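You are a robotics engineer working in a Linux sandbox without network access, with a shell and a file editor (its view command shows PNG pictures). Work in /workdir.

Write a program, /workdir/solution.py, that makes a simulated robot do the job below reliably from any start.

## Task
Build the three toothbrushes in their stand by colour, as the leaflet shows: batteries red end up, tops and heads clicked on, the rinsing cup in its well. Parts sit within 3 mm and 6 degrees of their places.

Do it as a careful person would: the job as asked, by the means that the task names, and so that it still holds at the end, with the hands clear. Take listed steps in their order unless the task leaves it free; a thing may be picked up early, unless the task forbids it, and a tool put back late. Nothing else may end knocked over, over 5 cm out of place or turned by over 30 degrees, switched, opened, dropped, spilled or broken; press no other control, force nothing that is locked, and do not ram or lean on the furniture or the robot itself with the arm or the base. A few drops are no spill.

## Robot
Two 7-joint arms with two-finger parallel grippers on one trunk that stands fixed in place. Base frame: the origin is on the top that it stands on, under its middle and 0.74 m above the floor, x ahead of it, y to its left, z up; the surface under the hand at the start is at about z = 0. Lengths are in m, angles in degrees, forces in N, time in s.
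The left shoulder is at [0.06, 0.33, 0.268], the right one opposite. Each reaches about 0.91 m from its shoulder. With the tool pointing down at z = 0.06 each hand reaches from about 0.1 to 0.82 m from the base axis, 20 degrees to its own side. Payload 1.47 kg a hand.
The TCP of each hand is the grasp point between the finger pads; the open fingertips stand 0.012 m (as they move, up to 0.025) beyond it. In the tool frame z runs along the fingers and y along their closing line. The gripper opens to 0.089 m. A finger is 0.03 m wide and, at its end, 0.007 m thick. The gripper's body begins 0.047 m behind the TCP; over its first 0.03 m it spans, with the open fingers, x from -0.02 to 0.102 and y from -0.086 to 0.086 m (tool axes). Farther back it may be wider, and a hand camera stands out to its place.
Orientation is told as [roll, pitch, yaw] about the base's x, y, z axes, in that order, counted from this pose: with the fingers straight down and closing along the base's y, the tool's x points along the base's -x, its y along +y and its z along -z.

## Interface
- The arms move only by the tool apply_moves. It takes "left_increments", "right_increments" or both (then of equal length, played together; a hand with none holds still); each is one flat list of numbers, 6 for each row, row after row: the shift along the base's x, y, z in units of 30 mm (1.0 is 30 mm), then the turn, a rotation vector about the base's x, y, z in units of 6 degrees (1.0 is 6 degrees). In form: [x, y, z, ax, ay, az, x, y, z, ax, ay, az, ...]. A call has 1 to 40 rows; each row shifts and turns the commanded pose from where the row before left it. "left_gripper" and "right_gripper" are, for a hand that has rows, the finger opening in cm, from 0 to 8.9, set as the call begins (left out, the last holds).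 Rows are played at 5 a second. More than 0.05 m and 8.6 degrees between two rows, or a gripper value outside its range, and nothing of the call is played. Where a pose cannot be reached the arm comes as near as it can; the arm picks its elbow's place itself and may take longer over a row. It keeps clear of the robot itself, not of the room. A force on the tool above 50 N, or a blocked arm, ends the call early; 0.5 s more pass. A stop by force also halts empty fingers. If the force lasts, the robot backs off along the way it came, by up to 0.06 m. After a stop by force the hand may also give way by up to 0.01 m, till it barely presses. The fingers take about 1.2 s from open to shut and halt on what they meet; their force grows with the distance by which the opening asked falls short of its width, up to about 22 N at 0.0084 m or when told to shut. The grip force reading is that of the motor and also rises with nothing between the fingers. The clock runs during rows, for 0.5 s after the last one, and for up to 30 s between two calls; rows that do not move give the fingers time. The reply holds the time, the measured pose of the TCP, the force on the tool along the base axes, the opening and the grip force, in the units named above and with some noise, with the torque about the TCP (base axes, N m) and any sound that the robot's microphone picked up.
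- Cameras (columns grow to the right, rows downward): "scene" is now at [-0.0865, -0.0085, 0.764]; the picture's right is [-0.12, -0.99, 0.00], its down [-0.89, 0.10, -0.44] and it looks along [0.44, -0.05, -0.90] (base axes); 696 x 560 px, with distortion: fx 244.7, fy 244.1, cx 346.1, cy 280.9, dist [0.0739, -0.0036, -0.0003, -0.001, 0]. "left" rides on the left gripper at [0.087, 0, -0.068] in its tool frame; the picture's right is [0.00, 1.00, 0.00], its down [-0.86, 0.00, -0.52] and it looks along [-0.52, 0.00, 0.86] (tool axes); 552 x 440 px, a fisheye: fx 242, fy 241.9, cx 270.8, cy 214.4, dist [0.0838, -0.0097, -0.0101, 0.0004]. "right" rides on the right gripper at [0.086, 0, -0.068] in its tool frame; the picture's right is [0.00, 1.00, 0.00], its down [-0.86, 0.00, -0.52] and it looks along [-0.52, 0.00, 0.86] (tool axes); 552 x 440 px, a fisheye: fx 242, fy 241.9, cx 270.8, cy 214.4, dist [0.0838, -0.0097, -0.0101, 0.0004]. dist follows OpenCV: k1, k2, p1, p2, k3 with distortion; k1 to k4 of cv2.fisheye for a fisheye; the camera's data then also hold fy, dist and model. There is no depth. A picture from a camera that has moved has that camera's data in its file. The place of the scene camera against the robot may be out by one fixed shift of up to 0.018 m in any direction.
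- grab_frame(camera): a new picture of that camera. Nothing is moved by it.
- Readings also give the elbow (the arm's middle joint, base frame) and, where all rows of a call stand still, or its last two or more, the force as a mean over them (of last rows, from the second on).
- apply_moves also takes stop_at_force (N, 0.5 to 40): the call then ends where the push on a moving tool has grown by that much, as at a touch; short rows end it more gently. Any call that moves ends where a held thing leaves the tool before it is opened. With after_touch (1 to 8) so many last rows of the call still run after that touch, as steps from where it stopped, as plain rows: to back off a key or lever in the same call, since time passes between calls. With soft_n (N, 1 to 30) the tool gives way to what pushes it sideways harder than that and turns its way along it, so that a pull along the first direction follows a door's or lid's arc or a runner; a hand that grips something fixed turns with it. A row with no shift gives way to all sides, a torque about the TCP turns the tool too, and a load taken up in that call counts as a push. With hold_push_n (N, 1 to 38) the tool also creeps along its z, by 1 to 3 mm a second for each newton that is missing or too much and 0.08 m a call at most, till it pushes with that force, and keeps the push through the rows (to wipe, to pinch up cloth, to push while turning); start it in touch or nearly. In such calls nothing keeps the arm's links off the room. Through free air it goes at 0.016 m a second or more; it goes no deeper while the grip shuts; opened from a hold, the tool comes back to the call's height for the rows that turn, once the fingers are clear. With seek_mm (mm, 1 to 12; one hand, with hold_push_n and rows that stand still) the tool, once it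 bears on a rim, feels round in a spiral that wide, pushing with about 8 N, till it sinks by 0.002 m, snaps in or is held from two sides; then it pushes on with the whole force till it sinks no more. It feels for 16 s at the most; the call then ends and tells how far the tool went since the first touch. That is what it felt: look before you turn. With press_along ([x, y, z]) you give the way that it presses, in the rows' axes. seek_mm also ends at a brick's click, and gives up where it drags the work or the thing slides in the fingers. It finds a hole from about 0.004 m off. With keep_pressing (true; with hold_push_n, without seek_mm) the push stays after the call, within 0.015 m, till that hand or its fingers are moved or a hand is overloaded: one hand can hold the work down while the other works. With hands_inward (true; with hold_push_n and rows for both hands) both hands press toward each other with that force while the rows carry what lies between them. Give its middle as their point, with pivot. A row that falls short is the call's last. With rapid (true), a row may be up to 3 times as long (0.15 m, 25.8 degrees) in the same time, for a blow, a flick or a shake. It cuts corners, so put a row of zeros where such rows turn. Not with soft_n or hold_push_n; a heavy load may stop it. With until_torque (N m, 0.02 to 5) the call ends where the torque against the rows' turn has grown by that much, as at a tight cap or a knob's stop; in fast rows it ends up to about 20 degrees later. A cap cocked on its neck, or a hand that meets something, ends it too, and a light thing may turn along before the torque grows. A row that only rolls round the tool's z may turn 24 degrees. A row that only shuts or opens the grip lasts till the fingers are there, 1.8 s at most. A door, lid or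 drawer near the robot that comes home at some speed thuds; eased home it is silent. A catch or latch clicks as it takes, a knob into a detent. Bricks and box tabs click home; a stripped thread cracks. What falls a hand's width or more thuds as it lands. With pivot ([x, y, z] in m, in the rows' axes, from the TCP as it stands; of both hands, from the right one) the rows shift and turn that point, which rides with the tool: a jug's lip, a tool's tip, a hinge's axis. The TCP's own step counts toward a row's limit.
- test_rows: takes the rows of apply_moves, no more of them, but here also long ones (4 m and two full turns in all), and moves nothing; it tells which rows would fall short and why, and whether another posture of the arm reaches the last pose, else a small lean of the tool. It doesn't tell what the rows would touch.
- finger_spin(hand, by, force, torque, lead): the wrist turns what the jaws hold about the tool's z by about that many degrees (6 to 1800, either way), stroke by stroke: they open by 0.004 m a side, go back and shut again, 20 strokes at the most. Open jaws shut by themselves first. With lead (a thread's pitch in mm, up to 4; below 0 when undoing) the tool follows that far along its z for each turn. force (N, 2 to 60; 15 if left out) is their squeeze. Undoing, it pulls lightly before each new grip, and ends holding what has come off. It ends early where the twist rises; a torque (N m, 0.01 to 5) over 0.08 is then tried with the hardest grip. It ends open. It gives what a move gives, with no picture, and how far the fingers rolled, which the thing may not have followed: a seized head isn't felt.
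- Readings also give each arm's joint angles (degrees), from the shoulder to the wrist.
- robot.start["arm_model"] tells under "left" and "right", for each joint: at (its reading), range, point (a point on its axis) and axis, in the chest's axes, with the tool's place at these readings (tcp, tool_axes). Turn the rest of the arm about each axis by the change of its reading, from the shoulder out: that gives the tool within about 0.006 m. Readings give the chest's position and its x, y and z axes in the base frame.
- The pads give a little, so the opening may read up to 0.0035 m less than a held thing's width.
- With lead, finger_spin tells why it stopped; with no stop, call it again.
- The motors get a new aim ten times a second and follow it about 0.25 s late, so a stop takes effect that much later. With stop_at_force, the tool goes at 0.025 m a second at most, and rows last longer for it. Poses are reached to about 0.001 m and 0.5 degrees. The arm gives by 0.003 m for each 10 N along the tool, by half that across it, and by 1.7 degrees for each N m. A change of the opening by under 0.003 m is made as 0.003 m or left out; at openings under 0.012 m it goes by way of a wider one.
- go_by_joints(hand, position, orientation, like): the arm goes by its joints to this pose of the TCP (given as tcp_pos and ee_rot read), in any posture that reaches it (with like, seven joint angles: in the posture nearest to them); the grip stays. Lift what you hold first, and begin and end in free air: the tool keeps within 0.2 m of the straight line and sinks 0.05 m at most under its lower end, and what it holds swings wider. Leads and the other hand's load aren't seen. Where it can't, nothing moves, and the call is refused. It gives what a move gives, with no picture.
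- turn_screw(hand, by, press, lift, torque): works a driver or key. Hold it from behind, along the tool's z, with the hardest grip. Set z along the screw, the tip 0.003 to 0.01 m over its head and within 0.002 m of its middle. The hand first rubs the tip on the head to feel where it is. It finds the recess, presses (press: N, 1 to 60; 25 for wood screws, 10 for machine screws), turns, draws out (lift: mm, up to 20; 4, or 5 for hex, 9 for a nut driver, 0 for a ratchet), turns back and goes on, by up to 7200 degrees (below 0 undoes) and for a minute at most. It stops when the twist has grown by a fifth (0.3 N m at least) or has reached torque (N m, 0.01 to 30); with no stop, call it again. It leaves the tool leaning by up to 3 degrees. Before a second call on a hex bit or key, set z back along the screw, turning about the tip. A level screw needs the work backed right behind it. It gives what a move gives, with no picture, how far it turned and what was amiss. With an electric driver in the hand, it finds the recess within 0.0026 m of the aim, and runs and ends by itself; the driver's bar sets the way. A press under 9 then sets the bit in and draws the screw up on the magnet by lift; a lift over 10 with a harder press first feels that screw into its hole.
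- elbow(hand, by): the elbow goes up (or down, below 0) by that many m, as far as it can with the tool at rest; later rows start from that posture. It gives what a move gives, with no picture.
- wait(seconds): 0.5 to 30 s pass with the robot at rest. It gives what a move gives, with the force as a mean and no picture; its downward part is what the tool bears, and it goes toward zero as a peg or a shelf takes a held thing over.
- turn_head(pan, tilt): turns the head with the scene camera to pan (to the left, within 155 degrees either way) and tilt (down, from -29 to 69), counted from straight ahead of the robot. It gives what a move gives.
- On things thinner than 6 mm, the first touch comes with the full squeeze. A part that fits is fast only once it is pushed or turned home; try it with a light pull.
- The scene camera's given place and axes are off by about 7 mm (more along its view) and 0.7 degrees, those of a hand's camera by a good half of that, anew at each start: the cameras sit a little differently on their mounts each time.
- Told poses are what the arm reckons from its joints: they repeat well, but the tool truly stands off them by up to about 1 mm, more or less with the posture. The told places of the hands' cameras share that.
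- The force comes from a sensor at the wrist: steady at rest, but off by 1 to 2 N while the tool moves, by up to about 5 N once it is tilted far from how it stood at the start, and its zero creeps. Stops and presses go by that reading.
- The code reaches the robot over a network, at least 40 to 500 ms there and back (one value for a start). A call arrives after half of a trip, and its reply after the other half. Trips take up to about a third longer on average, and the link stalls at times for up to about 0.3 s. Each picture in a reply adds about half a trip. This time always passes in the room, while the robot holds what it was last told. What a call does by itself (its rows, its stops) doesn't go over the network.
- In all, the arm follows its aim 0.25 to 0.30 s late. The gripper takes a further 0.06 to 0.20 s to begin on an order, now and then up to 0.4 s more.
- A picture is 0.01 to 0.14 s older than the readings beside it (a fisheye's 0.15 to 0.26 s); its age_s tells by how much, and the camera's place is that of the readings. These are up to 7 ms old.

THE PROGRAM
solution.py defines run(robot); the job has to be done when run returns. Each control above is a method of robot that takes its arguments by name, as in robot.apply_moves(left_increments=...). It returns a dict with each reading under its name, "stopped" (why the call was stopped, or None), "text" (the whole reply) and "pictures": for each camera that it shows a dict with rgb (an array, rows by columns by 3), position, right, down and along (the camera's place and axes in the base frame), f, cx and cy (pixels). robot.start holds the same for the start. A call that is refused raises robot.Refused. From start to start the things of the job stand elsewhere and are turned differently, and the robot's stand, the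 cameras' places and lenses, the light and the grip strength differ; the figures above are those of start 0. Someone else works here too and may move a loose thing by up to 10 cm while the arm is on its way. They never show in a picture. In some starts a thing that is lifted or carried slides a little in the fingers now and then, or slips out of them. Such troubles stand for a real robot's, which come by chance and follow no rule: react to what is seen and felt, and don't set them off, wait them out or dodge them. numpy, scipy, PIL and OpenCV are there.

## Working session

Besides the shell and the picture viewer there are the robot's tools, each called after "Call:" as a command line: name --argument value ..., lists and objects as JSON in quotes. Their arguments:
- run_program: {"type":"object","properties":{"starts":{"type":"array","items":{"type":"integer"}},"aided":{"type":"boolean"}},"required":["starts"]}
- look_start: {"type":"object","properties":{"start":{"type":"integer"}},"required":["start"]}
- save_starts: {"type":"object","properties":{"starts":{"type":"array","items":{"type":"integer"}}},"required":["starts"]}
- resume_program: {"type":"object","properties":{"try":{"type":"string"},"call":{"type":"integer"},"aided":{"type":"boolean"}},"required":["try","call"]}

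Start 0 reads:
t: 0.0
left_tcp_pos: [0.4314, 0.2584, 0.2507]
left_ee_rot: [0.0, 0.0, 0.0]
left_wrist_force: [0.0, 0.0, 0.0]
left_torque: [0.0, 0.0, 0.0]
left_opening: 0.0888
left_gripper_force: 0.2
left_joint angles: [77.1, -35.8, -54.6, 130.2, -29.6, 74.6, -143.1]
left_elbow: [0.069, 0.4818, 0.524]
right_tcp_pos: [0.425, -0.1831, 0.3058]
right_ee_rot: [0.0, -0.1, -0.1]
right_wrist_force: [0.0, 0.0, 0.0]
right_torque: [0.0, 0.0, 0.0]
right_opening: 0.0888
right_gripper_force: 0.1
right_joint angles: [83.1, -28.3, -49.4, 120.3, -21.5, 79.8, -138.6]
right_elbow: [0.0859, -0.443, 0.542]
chest position: [-0.0, 0.0002, 0.2682]
chest axes: [[1.0, -0.0002, 0.0], [0.0002, 1.0, 0.0], [0.0, 0.0, 1.0]]
head pan, tilt: [-6.6, 63.6]
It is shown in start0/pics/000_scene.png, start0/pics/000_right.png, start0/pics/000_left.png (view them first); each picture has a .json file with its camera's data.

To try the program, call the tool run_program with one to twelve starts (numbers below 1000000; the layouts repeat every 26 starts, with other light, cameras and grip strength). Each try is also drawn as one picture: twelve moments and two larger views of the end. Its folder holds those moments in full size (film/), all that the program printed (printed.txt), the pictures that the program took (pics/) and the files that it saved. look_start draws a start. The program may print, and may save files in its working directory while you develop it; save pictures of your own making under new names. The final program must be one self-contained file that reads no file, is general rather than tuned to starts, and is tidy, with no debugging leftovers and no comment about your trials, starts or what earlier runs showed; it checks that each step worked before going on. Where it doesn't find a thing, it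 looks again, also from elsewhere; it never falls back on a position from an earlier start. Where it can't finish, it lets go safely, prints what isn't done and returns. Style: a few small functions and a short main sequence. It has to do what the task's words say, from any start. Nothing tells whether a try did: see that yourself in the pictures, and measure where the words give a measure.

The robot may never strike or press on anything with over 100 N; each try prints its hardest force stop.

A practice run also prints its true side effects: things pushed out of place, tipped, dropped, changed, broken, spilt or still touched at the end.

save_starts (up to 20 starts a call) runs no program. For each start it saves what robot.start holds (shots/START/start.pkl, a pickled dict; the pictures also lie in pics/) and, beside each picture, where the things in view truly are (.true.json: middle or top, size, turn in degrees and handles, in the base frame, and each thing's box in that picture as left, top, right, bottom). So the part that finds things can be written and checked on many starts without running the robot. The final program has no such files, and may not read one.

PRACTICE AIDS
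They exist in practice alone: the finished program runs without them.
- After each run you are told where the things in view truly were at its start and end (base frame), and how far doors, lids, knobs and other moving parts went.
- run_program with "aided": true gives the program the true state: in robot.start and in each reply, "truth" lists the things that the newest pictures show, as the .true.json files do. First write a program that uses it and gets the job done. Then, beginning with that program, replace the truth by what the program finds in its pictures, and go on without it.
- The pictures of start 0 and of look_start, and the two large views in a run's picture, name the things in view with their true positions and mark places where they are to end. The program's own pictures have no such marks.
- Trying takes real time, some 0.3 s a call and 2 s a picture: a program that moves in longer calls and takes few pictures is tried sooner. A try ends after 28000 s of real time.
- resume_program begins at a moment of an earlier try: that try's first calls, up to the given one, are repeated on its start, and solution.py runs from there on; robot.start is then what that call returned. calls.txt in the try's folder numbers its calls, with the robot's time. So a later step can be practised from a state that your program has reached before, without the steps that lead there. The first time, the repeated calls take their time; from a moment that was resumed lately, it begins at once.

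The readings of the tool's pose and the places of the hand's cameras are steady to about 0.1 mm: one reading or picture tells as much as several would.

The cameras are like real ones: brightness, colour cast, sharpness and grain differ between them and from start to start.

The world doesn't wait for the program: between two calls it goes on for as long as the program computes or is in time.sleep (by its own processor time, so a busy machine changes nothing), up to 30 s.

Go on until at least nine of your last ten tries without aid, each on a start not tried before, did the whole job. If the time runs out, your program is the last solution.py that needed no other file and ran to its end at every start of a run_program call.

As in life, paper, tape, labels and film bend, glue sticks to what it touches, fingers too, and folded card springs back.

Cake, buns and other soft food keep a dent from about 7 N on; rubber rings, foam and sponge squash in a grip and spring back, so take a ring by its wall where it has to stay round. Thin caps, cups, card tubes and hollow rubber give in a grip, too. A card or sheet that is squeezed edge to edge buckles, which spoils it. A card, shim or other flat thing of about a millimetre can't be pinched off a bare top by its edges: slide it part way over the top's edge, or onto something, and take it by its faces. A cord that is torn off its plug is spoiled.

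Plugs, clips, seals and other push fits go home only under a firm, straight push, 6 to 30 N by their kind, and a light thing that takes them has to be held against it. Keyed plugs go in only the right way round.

```bash
cd /workdir; ls -laR . | head -50; cat start0/pics/*.json; nproc; free -g; python3 -V
```

```text
.:
total 16
drwxr-xr-x  4 agent agent 4096 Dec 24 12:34 .
drwxr-xr-x 22 root  root  4096 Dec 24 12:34 ..
drwxr-xr-x  2 agent agent 4096 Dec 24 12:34 pics
drwxr-xr-x  3 agent agent 4096 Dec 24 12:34 start0

./pics:
total 8
drwxr-xr-x 2 agent agent 4096 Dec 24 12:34 .
drwxr-xr-x 4 agent agent 4096 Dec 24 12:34 ..

./start0:
total 12
drwxr-xr-x 3 agent agent 4096 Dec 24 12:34 .
drwxr-xr-x 4 agent agent 4096 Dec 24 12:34 ..
drwxr-xr-x 2 agent agent 4096 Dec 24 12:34 pics

./start0/pics:
total 1208
drwxr-xr-x 2 agent agent   4096 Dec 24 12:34 .
drwxr-xr-x 3 agent agent   4096 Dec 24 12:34 ..
-rw-r--r-- 1 agent agent    272 Jan  1  1970 000_left.json
-rw-r--r-- 1 agent agent 365110 Jan  1  1970 000_left.png
-rw-r--r-- 1 agent agent    272 Jan  1  1970 000_right.json
-rw-r--r-- 1 agent agent 325149 Jan  1  1970 000_right.png
-rw-r--r-- 1 agent agent    276 Jan  1  1970 000_scene.json
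-rw-r--r-- 1 agent agent 518245 Jan  1  1970 000_scene.png
{"position": [0.3458, 0.2578, 0.3183], "right": [-0.0004, 1.0, 0.002], "down": [0.8564, -0.0007, 0.5164], "along": [0.5164, 0.0019, -0.8564], "f": 242.0, "cx": 270.8, "cy": 214.4, "fy": 241.9, "dist": [0.0838, -0.0097, -0.0101, 0.0004], "model": "fisheye", "age_s": 0.242}{"position": [0.3395, -0.1829, 0.3734], "right": [0.001, 1.0, 0.0013], "down": [0.8557, -0.0015, 0.5174], "along": [0.5174, 0.0006, -0.8557], "f": 242.0, "cx": 270.8, "cy": 214.4, "fy": 241.9, "dist": [0.0838, -0.0097, -0.0101, 0.0004], "model": "fisheye", "age_s": 0.176}{"position": [-0.0865, -0.0085, 0.764], "right": [-0.1152, -0.9933, 0.0], "down": [-0.89, 0.1032, -0.4441], "along": [0.4412, -0.0511, -0.896], "f": 244.7, "cx": 346.1, "cy": 280.9, "fy": 244.1, "dist": [0.0739, -0.0036, -0.0003, -0.001, 0], "model": "radial", "age_s": 0.037}2
               total        used        free      shared  buff/cache   available
Mem:               3           0           3           0           0           3
Swap:              0           0           0
Python 3.13.15
```

View /workdir/start0/pics/000_scene.png

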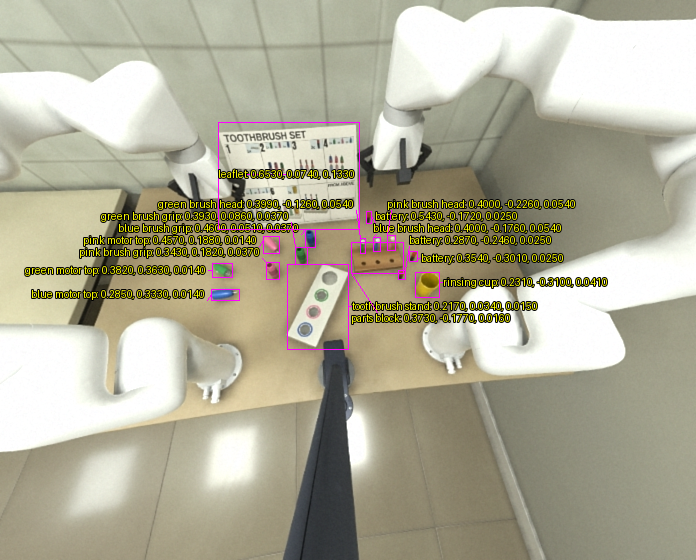

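View /workdir/start0/pics/000_right.png

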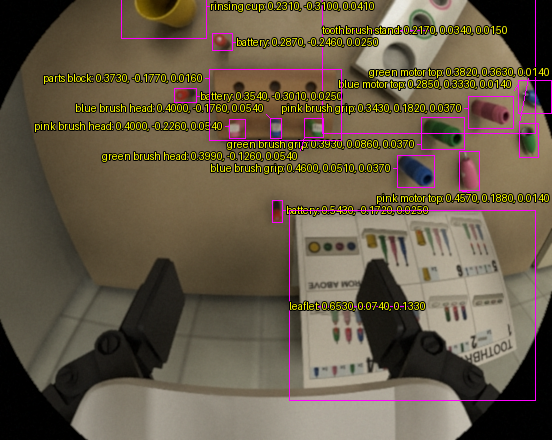

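View /workdir/start0/pics/000_left.png

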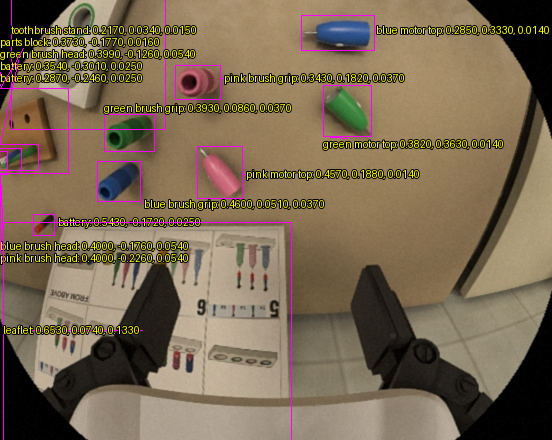

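Call:
save_starts --starts '[0,1,2,3,4,5,6,7,8,9,10,11,12]'

```text
shots/0: start.pkl, pics/000_scene.true.json, pics/000_right.true.json, pics/000_left.true.json
shots/1: start.pkl, pics/000_scene.true.json, pics/000_right.true.json, pics/000_left.true.json
shots/2: start.pkl, pics/000_scene.true.json, pics/000_right.true.json, pics/000_left.true.json
shots/3: start.pkl, pics/000_scene.true.json, pics/000_right.true.json, pics/000_left.true.json
shots/4: start.pkl, pics/000_scene.true.json, pics/000_right.true.json, pics/000_left.true.json
shots/5: start.pkl, pics/000_scene.true.json, pics/000_right.true.json, pics/000_left.true.json
shots/6: start.pkl, pics/000_scene.true.json, pics/000_right.true.json, pics/000_left.true.json
shots/7: start.pkl, pics/000_scene.true.json, pics/000_right.true.json, pics/000_left.true.json
shots/8: start.pkl, pics/000_scene.true.json, pics/000_right.true.json, pics/000_left.true.json
shots/9: start.pkl, pics/000_scene.true.json, pics/000_right.true.json, pics/000_left.true.json
shots/10: start.pkl, pics/000_scene.true.json, pics/000_right.true.json, pics/000_left.true.json
shots/11: start.pkl, pics/000_scene.true.json, pics/000_right.true.json, pics/000_left.true.json
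shots/12: start.pkl, pics/000_scene.true.json, pics/000_right.true.json, pics/000_left.true.json
```

Call:
look_start --start 1

```text
t: 0.0
left_tcp_pos: [0.4447, 0.1301, 0.2681]
left_ee_rot: [-0.1, 0.0, 0.0]
left_wrist_force: [0.0, 0.0, 0.0]
left_torque: [0.0, 0.0, 0.0]
left_opening: 0.0887
left_gripper_force: 0.0
left_joint angles: [43.7, -8.6, -15.4, 119.3, -2.4, 68.9, -150.6]
left_elbow: [0.0739, 0.336, 0.5651]
right_tcp_pos: [0.4986, -0.3078, 0.2683]
right_ee_rot: [0.0, 0.0, -0.1]
right_wrist_force: [0.0, 0.0, 0.0]
right_torque: [0.0, 0.0, 0.0]
right_opening: 0.0887
right_gripper_force: 0.0
right_joint angles: [77.1, -20.2, -65.8, 117.4, -19.4, 72.2, -161.2]
right_elbow: [0.0882, -0.4199, 0.5501]
chest position: [0.0001, -0.0001, 0.268]
chest axes: [[1.0, -0.0002, 0.0], [0.0002, 1.0, 0.0], [0.0, 0.0, 1.0]]
head pan, tilt: [-6.5, 62.0]
pictures: runs/002_start1/pics/000_scene.png, runs/002_start1/pics/000_right.png, runs/002_start1/pics/000_left.png
```

Call:
save_starts --starts '[13,14,15,16,17,18,19,20,21,22,23,24,25]'

```text
shots/13: start.pkl, pics/000_scene.true.json, pics/000_right.true.json, pics/000_left.true.json
shots/14: start.pkl, pics/000_scene.true.json, pics/000_right.true.json, pics/000_left.true.json
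shots/15: start.pkl, pics/000_scene.true.json, pics/000_right.true.json, pics/000_left.true.json
shots/16: start.pkl, pics/000_scene.true.json, pics/000_right.true.json, pics/000_left.true.json
shots/17: start.pkl, pics/000_scene.true.json, pics/000_right.true.json, pics/000_left.true.json
shots/18: start.pkl, pics/000_scene.true.json, pics/000_right.true.json, pics/000_left.true.json
shots/19: start.pkl, pics/000_scene.true.json, pics/000_right.true.json, pics/000_left.true.json
shots/20: start.pkl, pics/000_scene.true.json, pics/000_right.true.json, pics/000_left.true.json
shots/21: start.pkl, pics/000_scene.true.json, pics/000_right.true.json, pics/000_left.true.json
shots/22: start.pkl, pics/000_scene.true.json, pics/000_right.true.json, pics/000_left.true.json
shots/23: start.pkl, pics/000_scene.true.json, pics/000_right.true.json, pics/000_left.true.json
shots/24: start.pkl, pics/000_scene.true.json, pics/000_right.true.json, pics/000_left.true.json
shots/25: start.pkl, pics/000_scene.true.json, pics/000_right.true.json, pics/000_left.true.json
```

```bash
cd /workdir; ls shots/0 shots/0/pics; cat shots/0/pics/000_scene.true.json; python3 -c "
import pickle
d=pickle.load(open('shots/0/start.pkl','rb'))
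for k,v in d.items():
    if k=='pictures':
        for c,p in v.items(): print(c,{a:(b if a!='rgb' else b.shape) for a,b in p.items()})
    else: print(k,repr(v))
"
```

```text
shots/0:
pics
start.pkl

shots/0/pics:
000_left.json
000_left.png
000_left.true.json
000_right.json
000_right.png
000_right.true.json
000_scene.json
000_scene.png
000_scene.true.json
{"time_s": 0.0, "things": [{"name": "toothbrush stand", "centre": [0.217, 0.034, 0.015], "size": [0.265, 0.096, 0.03], "yaw": -28.0, "tilt": 0, "foot_top_z": [0.0, 0.03], "box": [287, 264, 348, 349]}, {"name": "rinsing cup", "centre": [0.231, -0.31, 0.041], "size": [0.058, 0.057, 0.082], "yaw": 156.0, "tilt": 0, "foot_top_z": [0.0, 0.082], "box": [415, 272, 439, 297]}, {"name": "blue brush grip", "centre": [0.46, 0.051, 0.037], "size": [0.03, 0.03, 0.074], "yaw": 73.0, "tilt": 0, "foot_top_z": [0.0, 0.074], "box": [305, 229, 315, 247]}, {"name": "battery", "centre": [0.287, -0.246, 0.025], "size": [0.014, 0.014, 0.05], "yaw": -157.0, "tilt": 0, "foot_top_z": [0.0, 0.051], "box": [398, 270, 405, 279]}, {"name": "pink brush grip", "centre": [0.343, 0.182, 0.037], "size": [0.03, 0.03, 0.074], "yaw": 94.0, "tilt": 0, "foot_top_z": [0.0, 0.074], "box": [266, 262, 279, 279]}, {"name": "battery", "centre": [0.354, -0.301, 0.025], "size": [0.014, 0.014, 0.05], "yaw": 146.0, "tilt": 0, "foot_top_z": [0.0, 0.051], "box": [409, 251, 417, 261]}, {"name": "green brush grip", "centre": [0.393, 0.086, 0.037], "size": [0.03, 0.03, 0.074], "yaw": 117.0, "tilt": 0, "foot_top_z": [0.0, 0.074], "box": [295, 247, 307, 264]}, {"name": "battery", "centre": [0.543, -0.172, 0.025], "size": [0.014, 0.014, 0.05], "yaw": 138.0, "tilt": 0, "foot_top_z": [0.0, 0.051], "box": [366, 211, 371, 223]}, {"name": "blue motor top", "centre": [0.285, 0.333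, 0.014], "size": [0.03, 0.03, 0.074], "yaw": -86.0, "tilt": 94, "foot_top_z": [-0.004, 0.032], "box": [211, 289, 239, 300]}, {"name": "blue brush head", "centre": [0.4, -0.176, 0.054], "size": [0.015, 0.018, 0.073], "yaw": -89.0, "tilt": 0, "foot_top_z": [0.018, 0.091], "box": [373, 237, 380, 251]}, {"name": "pink motor top", "centre": [0.457, 0.188, 0.014], "size": [0.03, 0.03, 0.074], "yaw": -146.0, "tilt": 94, "foot_top_z": [-0.004, 0.032], "box": [263, 236, 279, 253]}, {"name": "pink brush head", "centre": [0.4, -0.226, 0.054], "size": [0.015, 0.018, 0.073], "yaw": -89.0, "tilt": 0, "foot_top_z": [0.018, 0.091], "box": [387, 235, 395, 250]}, {"name": "green motor top", "centre": [0.382, 0.363, 0.014], "size": [0.03, 0.03, 0.074], "yaw": 50.0, "tilt": 94, "foot_top_z": [-0.004, 0.032], "box": [212, 263, 232, 277]}, {"name": "green brush head", "centre": [0.399, -0.126, 0.054], "size": [0.015, 0.018, 0.073], "yaw": -89.0, "tilt": 0, "foot_top_z": [0.018, 0.091], "box": [360, 238, 365, 253]}, {"name": "parts block", "centre": [0.373, -0.177, 0.016], "size": [0.17, 0.1, 0.032], "yaw": -89.0, "tilt": 0, "foot_top_z": [0.0, 0.032], "box": [351, 242, 403, 273]}, {"name": "leaflet", "centre": [0.653, 0.074, 0.133], "size": [0.42, 0.193, 0.265], "yaw": -89.0, "tilt": 0, "foot_top_z": [0.0, 0.265], "box": [218, 122, 359, 229]}]}stopped None
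text 't: 0.0\nleft_tcp_pos: [0.4314, 0.2584, 0.2507]\nleft_ee_rot: [0.0, 0.0, 0.0]\nleft_wrist_force: [0.0, 0.0, 0.0]\nleft_torque: [0.0, 0.0, 0.0]\nleft_opening: 0.0888\nleft_gripper_force: 0.2\nleft_joint angles: [77.1, -35.8, -54.6, 130.2, -29.6, 74.6, -143.1]\nleft_elbow: [0.069, 0.4818, 0.524]\nright_tcp_pos: [0.425, -0.1831, 0.3058]\nright_ee_rot: [0.0, -0.1, -0.1]\nright_wrist_force: [0.0, 0.0, 0.0]\nright_torque: [0.0, 0.0, 0.0]\nright_opening: 0.0888\nright_gripper_force: 0.1\nright_joint angles: [83.1, -28.3, -49.4, 120.3, -21.5, 79.8, -138.6]\nright_elbow: [0.0859, -0.443, 0.542]\nchest position: [-0.0, 0.0002, 0.2682]\nchest axes: [[1.0, -0.0002, 0.0], [0.0002, 1.0, 0.0], [0.0, 0.0, 1.0]]\nhead pan, tilt: [-6.6, 63.6]'
t 0.0
left_tcp_pos [0.4314, 0.2584, 0.2507]
left_ee_rot [0.0, 0.0, 0.0]
left_wrist_force [0.0, 0.0, 0.0]
left_torque [0.0, 0.0, 0.0]
left_opening 0.0888
left_gripper_force 0.2
left_joint angles [77.1, -35.8, -54.6, 130.2, -29.6, 74.6, -143.1]
left_elbow [0.069, 0.4818, 0.524]
right_tcp_pos [0.425, -0.1831, 0.3058]
right_ee_rot [0.0, -0.1, -0.1]
right_wrist_force [0.0, 0.0, 0.0]
right_torque [0.0, 0.0, 0.0]
right_opening 0.0888
right_gripper_force 0.1
right_joint angles [83.1, -28.3, -49.4, 120.3, -21.5, 79.8, -138.6]
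right_elbow [0.0859, -0.443, 0.542]
chest position [-0.0, 0.0002, 0.2682]
chest axes [[1.0, -0.0002, 0.0], [0.0002, 1.0, 0.0], [0.0, 0.0, 1.0]]
head pan, tilt [-6.6, 63.6]
scene {'position': array([-0.0865, -0.0085,  0.764 ]), 'right': array([-0.1152, -0.9933,  0.    ]), 'down': array([-0.89  ,  0.1032, -0.4441]), 'along': array([ 0.4412, -0.0511, -0.896 ]), 'f': 244.7, 'cx': 346.1, 'cy': 280.9, 'fy': 244.1, 'dist': array([ 0.0739, -0.0036, -0.0003, -0.001 ,  0.    ]), 'model': 'radial', 'age_s': 0.037, 'rgb': (560, 696, 3)}
right {'position': array([ 0.3395, -0.1829,  0.3734]), 'right': array([0.001 , 1.    , 0.0013]), 'down': array([ 0.8557, -0.0015,  0.5174]), 'along': array([ 5.174e-01,  6.000e-04, -8.557e-01]), 'f': 242.0, 'cx': 270.8, 'cy': 214.4, 'fy': 241.9, 'dist': array([ 0.0838, -0.0097, -0.0101,  0.0004]), 'model': 'fisheye', 'age_s': 0.176, 'rgb': (440, 552, 3)}
left {'position': array([0.3458, 0.2578, 0.3183]), 'right': array([-4.e-04,  1.e+00,  2.e-03]), 'down': array([ 8.564e-01, -7.000e-04,  5.164e-01]), 'along': array([ 0.5164,  0.0019, -0.8564]), 'f': 242.0, 'cx': 270.8, 'cy': 214.4, 'fy': 241.9, 'dist': array([ 0.0838, -0.0097, -0.0101,  0.0004]), 'model': 'fisheye', 'age_s': 0.242, 'rgb': (440, 552, 3)}
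arm_model {'left': {'at': [77.14, -35.75, -54.63, 130.21, -29.62, 74.6, -143.09], 'range': [[-175.0, 175.0], [-116.0, 118.0], [-175.0, 175.0], [-3.0, 181.0], [-175.0, 175.0], [-95.0, 178.0], [-175.0, 175.0]], 'point': [[0.06, 0.33, 0.0], [0.06, 0.33, 0.0], [0.0219, 0.4969, 0.2378], [0.0691, 0.4824, 0.2556], [0.3705, 0.304, 0.2295], [0.3705, 0.304, 0.2295], [0.4312, 0.2583, 0.1325]], 'axis': [[0.0, 0.0, -1.0], [0.9749, 0.2225, 0.0], [0.13, -0.5696, -0.8116], [0.4171, 0.774, -0.4764], [-0.7709, 0.5789, 0.2657], [0.6005, 0.7996, 0.0001], [0.0001, -0.0002, 1.0]], 'slides': [False, False, False, False, False, False, False], 'tcp': [0.4312, 0.2584, -0.0173], 'tool_axes': [[-1.0, -0.0001, 0.0001], [-0.0001, 1.0, 0.0002], [-0.0001, 0.0002, -1.0]]}, 'right': {'at': [83.12, -28.32, -49.39, 120.26, -21.54, 79.8, -138.59], 'range': [[-175.0, 175.0], [-116.0, 118.0], [-175.0, 175.0], [-3.0, 181.0], [-175.0, 175.0], [-95.0, 178.0], [-175.0, 175.0]], 'point': [[0.06, -0.33, 0.0], [0.06, -0.33, 0.0], [0.0434, -0.468, 0.258], [0.0865, -0.4429, 0.2742], [0.3679, -0.2331, 0.2846], [0.3679, -0.2331, 0.2846], [0.4251, -0.183, 0.1876]], 'axis': [[0.0, 0.0, 1.0], [-0.9928, 0.1197, 0.0], [-0.0568, -0.471, 0.8803], [-0.5662, 0.7414, 0.3602], [0.7389, 0.6502, -0.1768], [-0.6608, 0.7506, -0.0012], [0.0011, -0.0007, -1.0]], 'slides': [False, False, False, False, False, False, False], 'tcp': [0.4252, -0.1831, 0.0378], 'tool_axes': [[-1.0, 0.001, -0.0011], [0.001, 1.0, -0.0007], [0.0011, -0.0007, -1.0]]}}
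```

View /workdir/runs/002_start1/pics/000_scene.png

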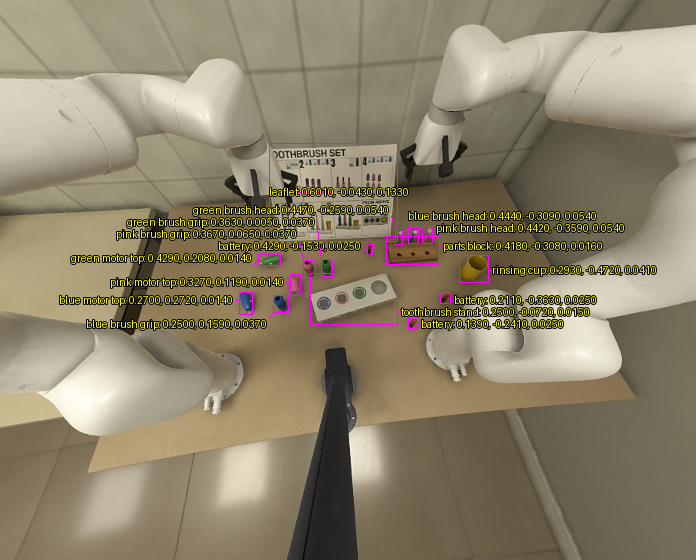

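```bash
cd /workdir; cat > lay.py <<'E'
import json,glob,numpy as np,cv2,pickle
from PIL import Image
def truth(s):
    out={}
    for c in ('scene','left','right'):
        for t in json.load(open(f'shots/{s}/pics/000_{c}.true.json'))['things']:
            out[(t['name'],tuple(t['centre']))]=t
    return list(out.values())
if __name__=='__main__':
  tiles=[]
  for s in range(26):
    T=truth(s)
    d=pickle.load(open(f'shots/{s}/start.pkl','rb'))
    print(s,len(T),d['left_tcp_pos'],d['right_tcp_pos'],d['head pan, tilt'])
    im=np.full((330,500,3),255,np.uint8)
    P=lambda x,y:(int(250-y*400),int(320-x*400))
    for t in T:
        n=t['name'];c=t['centre'];sz=t['size'];a=np.radians(t['yaw'])
        col=(255,0,0) if 'battery' in n else (0,0,255) if 'blue' in n else (0,160,0) if 'green' in n else (255,100,200) if 'pink' in n else (0,0,0)
        if 'top' in n: sz=[0.074,0.03]
        R=np.array([[np.cos(a),-np.sin(a)],[np.sin(a),np.cos(a)]])
        pts=[P(*(np.array(c[:2])+R@np.array([i*sz[0]/2,j*sz[1]/2]))) for i,j in((1,1),(1,-1),(-1,-1),(-1,1))]
        cv2.polylines(im,[np.array(pts)],True,col,1)
        cv2.line(im,P(*c[:2]),P(*(np.array(c[:2])+R@np.array([sz[0]/2,0]))),col,1)
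    for y in(.33,-.33): cv2.circle(im,P(.06,y),25,(0,0,0),1)
    cv2.putText(im,str(s),(5,20),0,.7,(0,0,0))
    cv2.rectangle(im,(0,0),(499,329),(0,0,0))
    tiles.append(im)
  tiles+= [tiles[0]*0]*2
  Image.fromarray(np.vstack([np.hstack(tiles[i*4:i*4+4]) for i in range(4)])).save('lay_a.png')
  Image.fromarray(np.vstack([np.hstack(tiles[i*4:i*4+4]) for i in range(4,7)])).save('lay_b.png')
  import collections
  D=collections.defaultdict(list)
  for s in range(26):
    for t in truth(s): D[t['name']].append(t['centre']+t['size']+[t['yaw'],t['tilt']])
  np.set_printoptions(suppress=True,linewidth=200)
  for k,v in D.items(): v=np.array(v); print(k,len(v),v.min(0),v.max(0))
E
python3 lay.py
```

```text
0 16 [0.4314, 0.2584, 0.2507] [0.425, -0.1831, 0.3058] [-6.6, 63.6]
1 16 [0.4447, 0.1301, 0.2681] [0.4986, -0.3078, 0.2683] [-6.5, 62.0]
2 16 [0.3772, 0.1051, 0.3516] [0.3918, -0.2464, 0.3193] [-5.7, 62.4]
3 16 [0.3555, 0.297, 0.351] [0.3868, -0.0612, 0.2773] [16.4, 60.0]
4 16 [0.3688, 0.1314, 0.3128] [0.417, -0.2008, 0.3083] [-9.2, 62.0]
5 16 [0.3588, 0.1565, 0.3303] [0.5498, -0.3306, 0.216] [-5.2, 64.0]
6 16 [0.4152, 0.2053, 0.2479] [0.3724, -0.1219, 0.3112] [10.4, 60.1]
7 16 [0.4635, 0.0004, 0.3549] [0.4362, -0.425, 0.2615] [-12.5, 61.1]
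8 16 [0.4505, 0.4556, 0.2606] [0.4615, 0.0327, 0.2619] [8.3, 62.0]
9 16 [0.4573, 0.2692, 0.3229] [0.3643, -0.144, 0.3233] [-2.3, 58.6]
10 16 [0.3652, 0.2844, 0.342] [0.3889, -0.0423, 0.2822] [11.0, 62.4]
11 16 [0.3976, 0.2376, 0.352] [0.3892, -0.0439, 0.288] [2.8, 64.0]
12 16 [0.3712, 0.1239, 0.3339] [0.3952, -0.2407, 0.3183] [-10.3, 60.8]
13 16 [0.3773, 0.1061, 0.3112] [0.3313, -0.2093, 0.3565] [-11.4, 63.2]
14 16 [0.4147, 0.2058, 0.253] [0.4188, -0.1964, 0.277] [-8.8, 60.9]
15 16 [0.4494, 0.4566, 0.2489] [0.4627, -0.0014, 0.3119] [14.7, 61.6]
16 16 [0.5354, 0.3373, 0.2465] [0.443, -0.1338, 0.2488] [4.4, 56.2]
17 16 [0.3556, 0.1649, 0.3328] [0.4007, -0.2316, 0.307] [-8.6, 63.3]
18 16 [0.3806, 0.0929, 0.3209] [0.3838, -0.2588, 0.3161] [-0.6, 61.0]
19 16 [0.3765, 0.3695, 0.3326] [0.5496, -0.0367, 0.265] [13.0, 62.6]
20 16 [0.4142, 0.2068, 0.3026] [0.4379, -0.15, 0.2896] [-5.5, 55.3]
21 16 [0.3961, 0.2388, 0.3431] [0.4259, -0.182, 0.2782] [-1.7, 61.1]
22 16 [0.4023, 0.2301, 0.293] [0.3622, -0.1469, 0.3356] [-4.3, 63.8]
23 15 [0.384, 0.0766, 0.35] [0.2916, -0.657, 0.2695] [-14.0, 62.2]
24 16 [0.4164, 0.2012, 0.301] [0.3515, -0.1729, 0.3316] [3.9, 60.5]
25 16 [0.3927, 0.2448, 0.287] [0.5718, -0.0386, 0.2582] [2.7, 62.7]
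toothbrush stand 26 [   0.198   -0.165    0.015    0.265    0.096    0.03  -164.       0.   ] [  0.381   0.16    0.015   0.265   0.096   0.03  165.      0.   ]
rinsing cup 26 [   0.129   -0.53     0.041    0.058    0.057    0.082 -162.       0.   ] [  0.438  -0.115   0.041   0.058   0.057   0.082 172.      0.   ]
blue brush grip 26 [   0.123    0.004    0.037    0.03     0.03     0.074 -173.       0.   ] [  0.569   0.507   0.037   0.03    0.03    0.074 162.      0.   ]
battery 78 [   0.104   -0.47     0.025    0.014    0.014    0.05  -178.       0.   ] [  0.578   0.236   0.025   0.014   0.014   0.05  173.      0.   ]
pink brush grip 26 [   0.14    -0.008    0.037    0.03     0.03     0.074 -173.       0.   ] [  0.556   0.474   0.037   0.03    0.03    0.074 150.      0.   ]
green brush grip 26 [   0.159   -0.125    0.037    0.03     0.03     0.074 -175.       0.   ] [  0.537   0.499   0.037   0.03    0.03    0.074 177.      0.   ]
blue motor top 26 [   0.27     0.169    0.014    0.03     0.03     0.074 -163.       0.   ] [  0.607   0.482   0.037   0.03    0.03    0.074 170.     94.   ]
blue brush head 26 [   0.32    -0.421    0.054    0.015    0.018    0.073 -110.       0.   ] [  0.535  -0.067   0.054   0.015   0.018   0.073 -66.      0.   ]
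pink motor top 26 [   0.24    -0.041    0.014    0.03     0.03     0.074 -175.       0.   ] [  0.52    0.346   0.037   0.03    0.03    0.074 179.     94.   ]
pink brush head 26 [   0.307   -0.47     0.054    0.015    0.018    0.073 -110.       0.   ] [  0.525  -0.115   0.054   0.015   0.018   0.073 -66.      0.   ]
green motor top 26 [   0.146    0.035    0.014    0.03     0.03     0.074 -171.       0.   ] [  0.508   0.422   0.037   0.03    0.03    0.074 178.     94.   ]
green brush head 26 [   0.334   -0.371    0.054    0.015    0.018    0.073 -110.       0.   ] [  0.544  -0.02    0.054   0.015   0.018   0.073 -66.      0.   ]
parts block 25 [   0.295   -0.417    0.016    0.17     0.1      0.032 -110.       0.   ] [  0.509  -0.059   0.016   0.17    0.1     0.032 -66.      0.   ]
leaflet 26 [  0.567  -0.159   0.133   0.42    0.193   0.265 -97.      0.   ] [  0.672   0.149   0.133   0.42    0.193   0.265 -84.      0.   ]
```

View /workdir/lay_a.png

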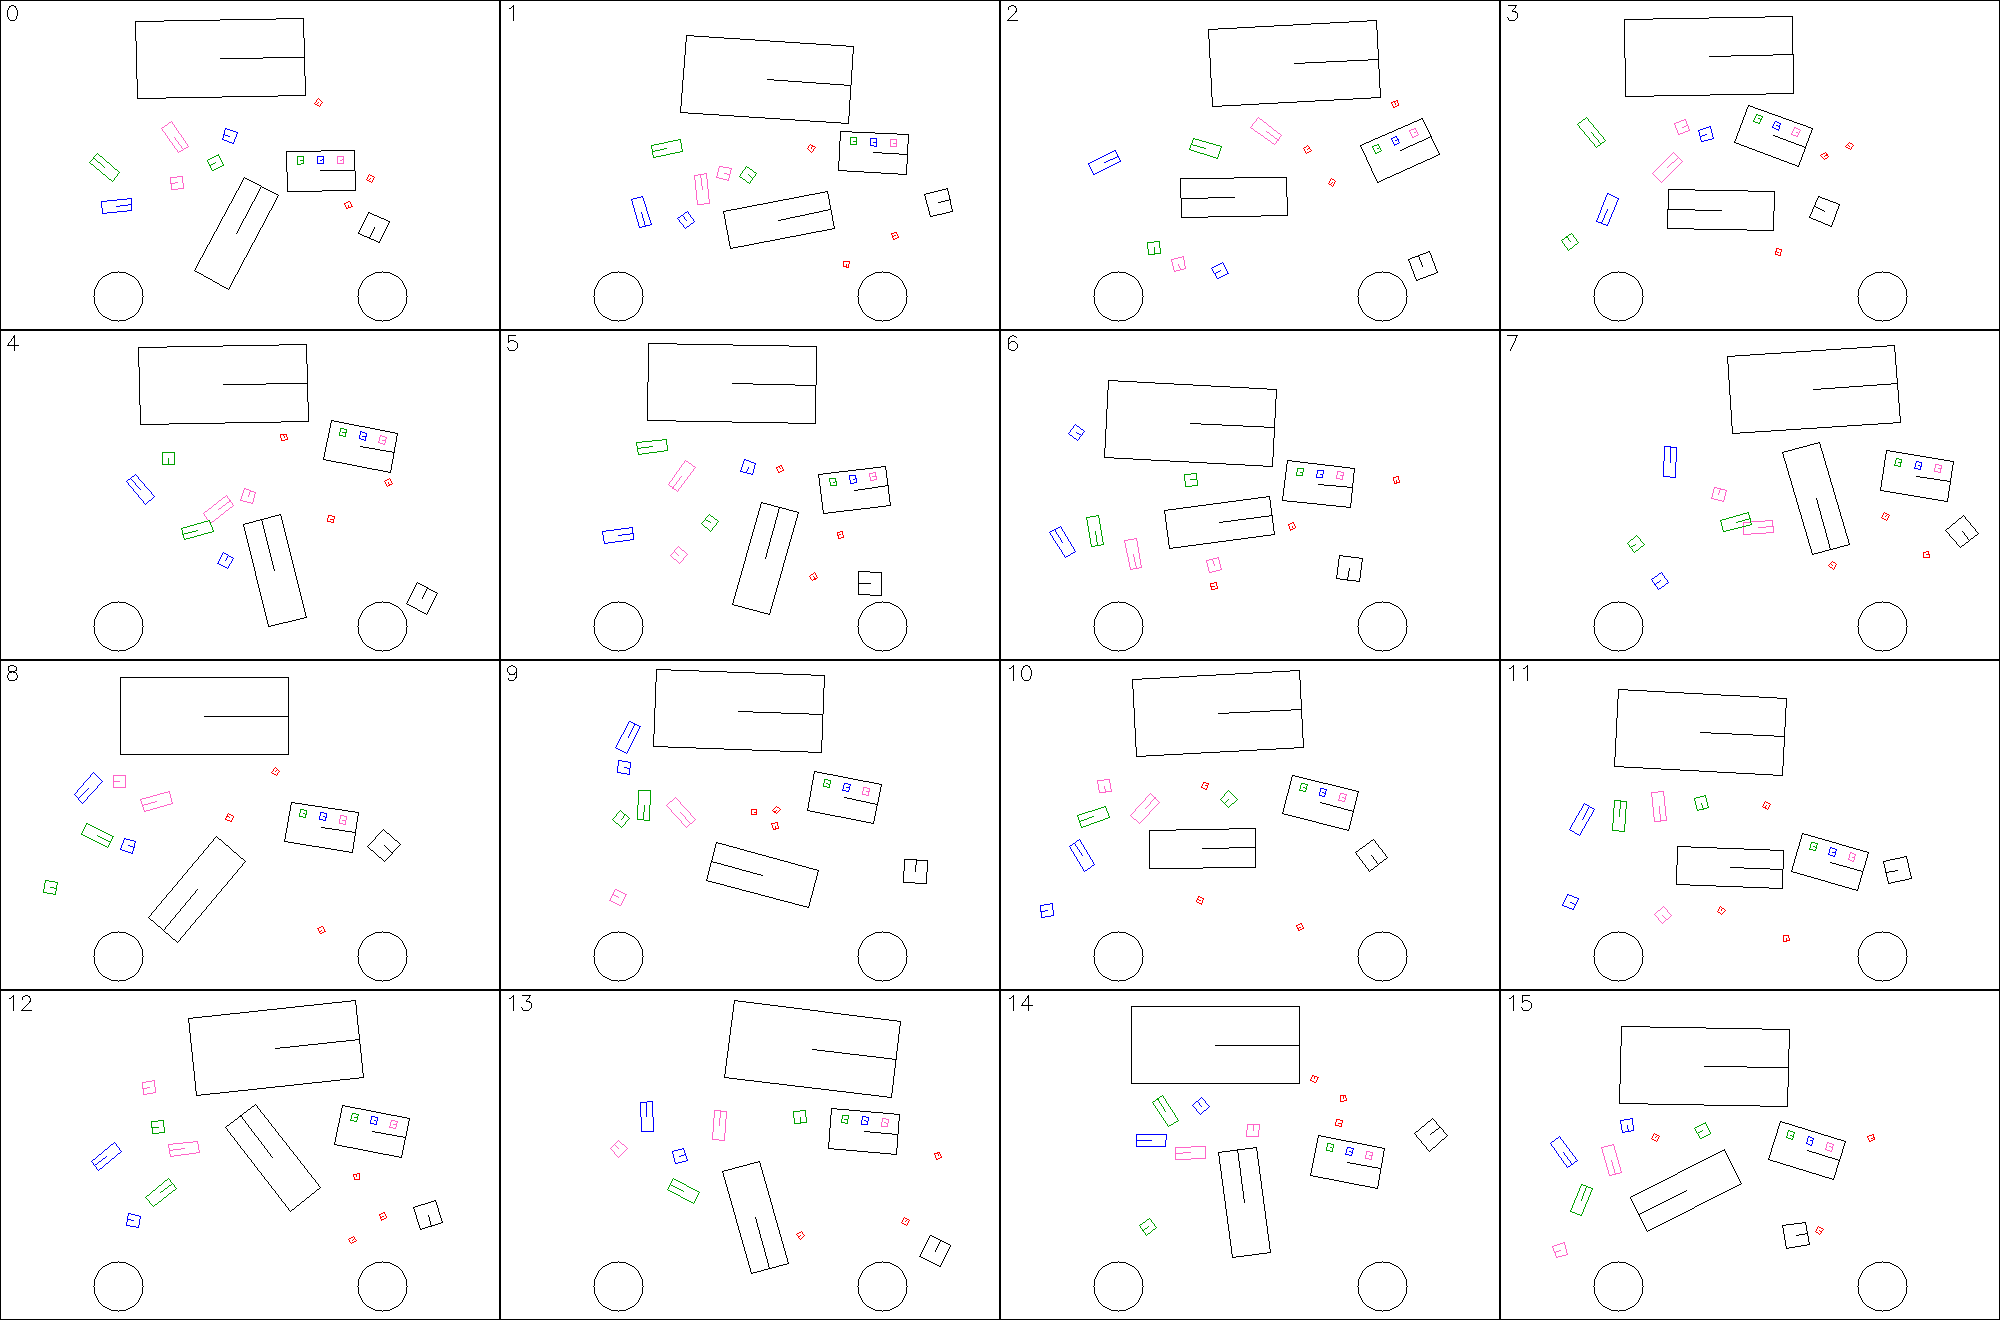

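```bash
cd /workdir; python3 -c "
from lay import *
for s in range(26):
    T=truth(s)
    print(s,[(t['name'][:2],t['centre'],t['tilt'],t['yaw']) for t in T if 'top' in t['name']],[(t['tilt'],t['centre'][:2]) for t in T if 'batt' in t['name']],[t['tilt'] for t in T if 'grip' in t['name'] or 'cup' in t['name']])
"
python3 -c "
from PIL import Image
ims=[Image.open(f'/workdir/shots/{s}/pics/000_scene.png').crop((170,90,520,370)).resize((875,700),Image.BICUBIC) for s in (0,1,2,3)]
W=Image.new('RGB',(1750,1400))
for i,m in enumerate(ims): W.paste(m,((i%2)*875,(i//2)*700))
W.save('/workdir/v.png')
"
```

```text
0 [('bl', [0.285, 0.333, 0.014], 94, -86.0), ('pi', [0.457, 0.188, 0.014], 94, -146.0), ('gr', [0.382, 0.363, 0.014], 94, 50.0)] [(0, [0.287, -0.246]), (0, [0.354, -0.301]), (0, [0.543, -0.172])] [0, 0, 0, 0]
1 [('bl', [0.27, 0.272, 0.014], 94, -163.0), ('pi', [0.327, 0.119, 0.014], 94, 6.0), ('gr', [0.429, 0.208, 0.014], 94, 102.0)] [(0, [0.429, -0.153]), (0, [0.211, -0.363]), (0, [0.139, -0.241])] [0, 0, 0, 0]
2 [('bl', [0.394, 0.363, 0.014], 94, -65.0), ('pi', [0.472, -0.041, 0.014], 94, -127.0), ('gr', [0.429, 0.111, 0.014], 94, 73.0)] [(0, [0.344, -0.205]), (0, [0.426, -0.143]), (0, [0.54, -0.363])] [0, 0, 0, 0]
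3 [('bl', [0.276, 0.357, 0.014], 94, 158.0), ('pi', [0.381, 0.206, 0.014], 94, -45.0), ('gr', [0.469, 0.396, 0.014], 94, -141.0)] [(0, [0.435, -0.249]), (0, [0.41, -0.187]), (0, [0.17, -0.071])] [0, 0, 0, 0]
4 [('bl', [0.402, 0.274, 0.014], 94, 41.0), ('pi', [0.351, 0.079, 0.014], 94, -52.0), ('gr', [0.3, 0.132, 0.014], 94, 106.0)] [(0, [0.532, -0.085]), (0, [0.419, -0.346]), (0, [0.327, -0.202])] [0, 0, 0, 0]
5 [('bl', [0.286, 0.329, 0.014], 94, -83.0), ('pi', [0.434, 0.171, 0.014], 94, 144.0), ('gr', [0.508, 0.244, 0.014], 94, 97.0)] [(0, [0.183, -0.159]), (0, [0.288, -0.226]), (0, [0.453, -0.075])] [0, 0, 0, 0]
6 [('bl', [0.27, 0.468, 0.014], 94, 32.0), ('pi', [0.24, 0.292, 0.014], 94, -169.0), ('gr', [0.297, 0.387, 0.014], 94, -171.0)] [(0, [0.425, -0.366]), (0, [0.309, -0.105]), (0, [0.16, 0.09])] [0, 0, 0, 0]
7 [('bl', [0.47, 0.2, 0.014], 94, -3.0), ('pi', [0.306, -0.021, 0.037], 0, -87.0), ('gr', [0.319, 0.035, 0.037], 0, -76.0)] [(0, [0.334, -0.339]), (0, [0.238, -0.441]), (0, [0.212, -0.207])] [0, 0, 0, 0]
8 [('bl', [0.48, 0.404, 0.014], 94, 138.0), ('pi', [0.446, 0.233, 0.014], 94, 105.0), ('gr', [0.361, 0.382, 0.014], 94, -116.0)] [(0, [0.125, -0.179]), (0, [0.521, -0.064]), (0, [0.406, 0.051])] [0, 0, 0, 0]
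9 [('bl', [0.607, 0.305, 0.014], 94, -27.0), ('pi', [0.418, 0.173, 0.014], 94, -138.0), ('gr', [0.437, 0.265, 0.014], 94, 178.0)] [(0, [0.425, -0.067]), (0, [0.385, -0.063]), (0, [0.42, -0.01])] [0, 0, 0, 0]
10 [('bl', [0.311, 0.42, 0.014], 94, 32.0), ('pi', [0.428, 0.262, 0.014], 94, -43.0), ('gr', [0.408, 0.392, 0.014], 94, 109.0)] [(0, [0.199, 0.125]), (0, [0.132, -0.125]), (0, [0.486, 0.112])] [0, 0, 0, 0]
11 [('bl', [0.401, 0.42, 0.014], 94, -30.0), ('pi', [0.434, 0.227, 0.014], 94, -175.0), ('gr', [0.41, 0.327, 0.014], 94, -4.0)] [(0, [0.173, 0.072]), (0, [0.437, -0.042]), (0, [0.104, -0.091])] [0, 0, 0, 0]
12 [('bl', [0.384, 0.359, 0.014], 94, 129.0), ('pi', [0.403, 0.165, 0.014], 94, 97.0), ('gr', [0.293, 0.223, 0.014], 94, -51.0)] [(0, [0.175, -0.256]), (0, [0.234, -0.333]), (0, [0.333, -0.267])] [0, 0, 0, 0]
13 [('bl', [0.483, 0.258, 0.014], 94, 3.0), ('pi', [0.461, 0.077, 0.014], 94, -4.0), ('gr', [0.297, 0.166, 0.014], 94, 62.0)] [(0, [0.187, -0.127]), (0, [0.386, -0.47]), (0, [0.221, -0.389])] [0, 0, 0, 0]
14 [('bl', [0.424, 0.247, 0.014], 94, 89.0), ('pi', [0.393, 0.149, 0.014], 94, 91.0), ('gr', [0.497, 0.211, 0.014], 94, 34.0)] [(0, [0.467, -0.222]), (0, [0.578, -0.161]), (0, [0.529, -0.233])] [0, 0, 0, 0]
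15 [('bl', [0.394, 0.466, 0.014], 94, -144.0), ('pi', [0.375, 0.346, 0.014], 94, -164.0), ('gr', [0.275, 0.422, 0.014], 94, -22.0)] [(0, [0.431, 0.236]), (0, [0.43, -0.303]), (0, [0.199, -0.173])] [0, 0, 0, 0]
16 [('bl', [0.371, 0.364, 0.014], 94, 84.0), ('pi', [0.52, 0.135, 0.014], 94, -96.0), ('gr', [0.487, 0.298, 0.014], 94, -89.0)] [(0, [0.432, 0.054]), (0, [0.393, 0.115]), (0, [0.301, -0.242])] [0, 0, 0, 0]
17 [('bl', [0.552, 0.199, 0.014], 94, -98.0), ('pi', [0.36, 0.129, 0.014], 94, -167.0), ('gr', [0.372, 0.212, 0.014], 94, -112.0)] [(0, [0.473, 0.06]), (0, [0.45, -0.11]), (0, [0.467, -0.329])] [0, 0, 0, 0]
18 [('bl', [0.484, 0.345, 0.014], 94, 118.0), ('pi', [0.335, 0.218, 0.014], 94, 1.0), ('gr', [0.438, 0.172, 0.014], 94, 60.0)] [(0, [0.262, -0.338]), (0, [0.239, -0.145]), (0, [0.302, -0.263])] [0, 0, 0, 0]
19 [('bl', [0.416, 0.482, 0.014], 94, -61.0), ('pi', [0.391, 0.302, 0.014], 94, 179.0), ('gr', [0.438, 0.415, 0.014], 94, 89.0)] [(0, [0.292, -0.084]), (0, [0.238, -0.059]), (0, [0.34, -0.291])] [0, 0, 0, 0]
20 [('bl', [0.368, 0.446, 0.014], 94, -74.0), ('pi', [0.459, 0.083, 0.014], 94, -173.0), ('gr', [0.472, 0.226, 0.014], 94, 163.0)] [(0, [0.38, -0.223]), (0, [0.318, -0.233]), (0, [0.278, -0.308])] [0, 0, 0, 0]
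21 [('bl', [0.415, 0.169, 0.037], 0, -50.0), ('pi', [0.452, 0.073, 0.014], 94, -145.0), ('gr', [0.324, 0.237, 0.014], 94, 1.0)] [(0, [0.375, -0.126]), (0, [0.388, -0.027]), (0, [0.364, 0.081])] [0, 0, 0, 0]
22 [('bl', [0.451, 0.379, 0.014], 94, 13.0), ('pi', [0.27, 0.211, 0.014], 94, -1.0), ('gr', [0.321, 0.327, 0.014], 94, 153.0)] [(0, [0.401, -0.001]), (0, [0.23, -0.185]), (0, [0.172, -0.165])] [0, 0, 0, 0]
23 [('bl', [0.278, 0.273, 0.014], 94, -147.0), ('pi', [0.452, 0.105, 0.014], 94, 107.0), ('gr', [0.146, 0.1, 0.014], 94, -41.0)] [(0, [0.299, -0.024]), (0, [0.417, -0.449]), (0, [0.318, -0.243])] [0, 0, 0, 0]
24 [('bl', [0.567, 0.32, 0.014], 94, 57.0), ('pi', [0.355, 0.18, 0.014], 94, 81.0), ('gr', [0.445, 0.22, 0.014], 94, 26.0)] [(0, [0.525, -0.201]), (0, [0.312, -0.184]), (0, [0.517, -0.139])] [0, 0, 0, 0]
25 [('bl', [0.379, 0.385, 0.014], 94, 170.0), ('pi', [0.421, 0.149, 0.014], 94, 154.0), ('gr', [0.386, 0.267, 0.014], 94, 94.0)] [(0, [0.313, -0.068]), (0, [0.304, -0.403]), (0, [0.413, 0.044])] [0, 0, 0, 0]
```

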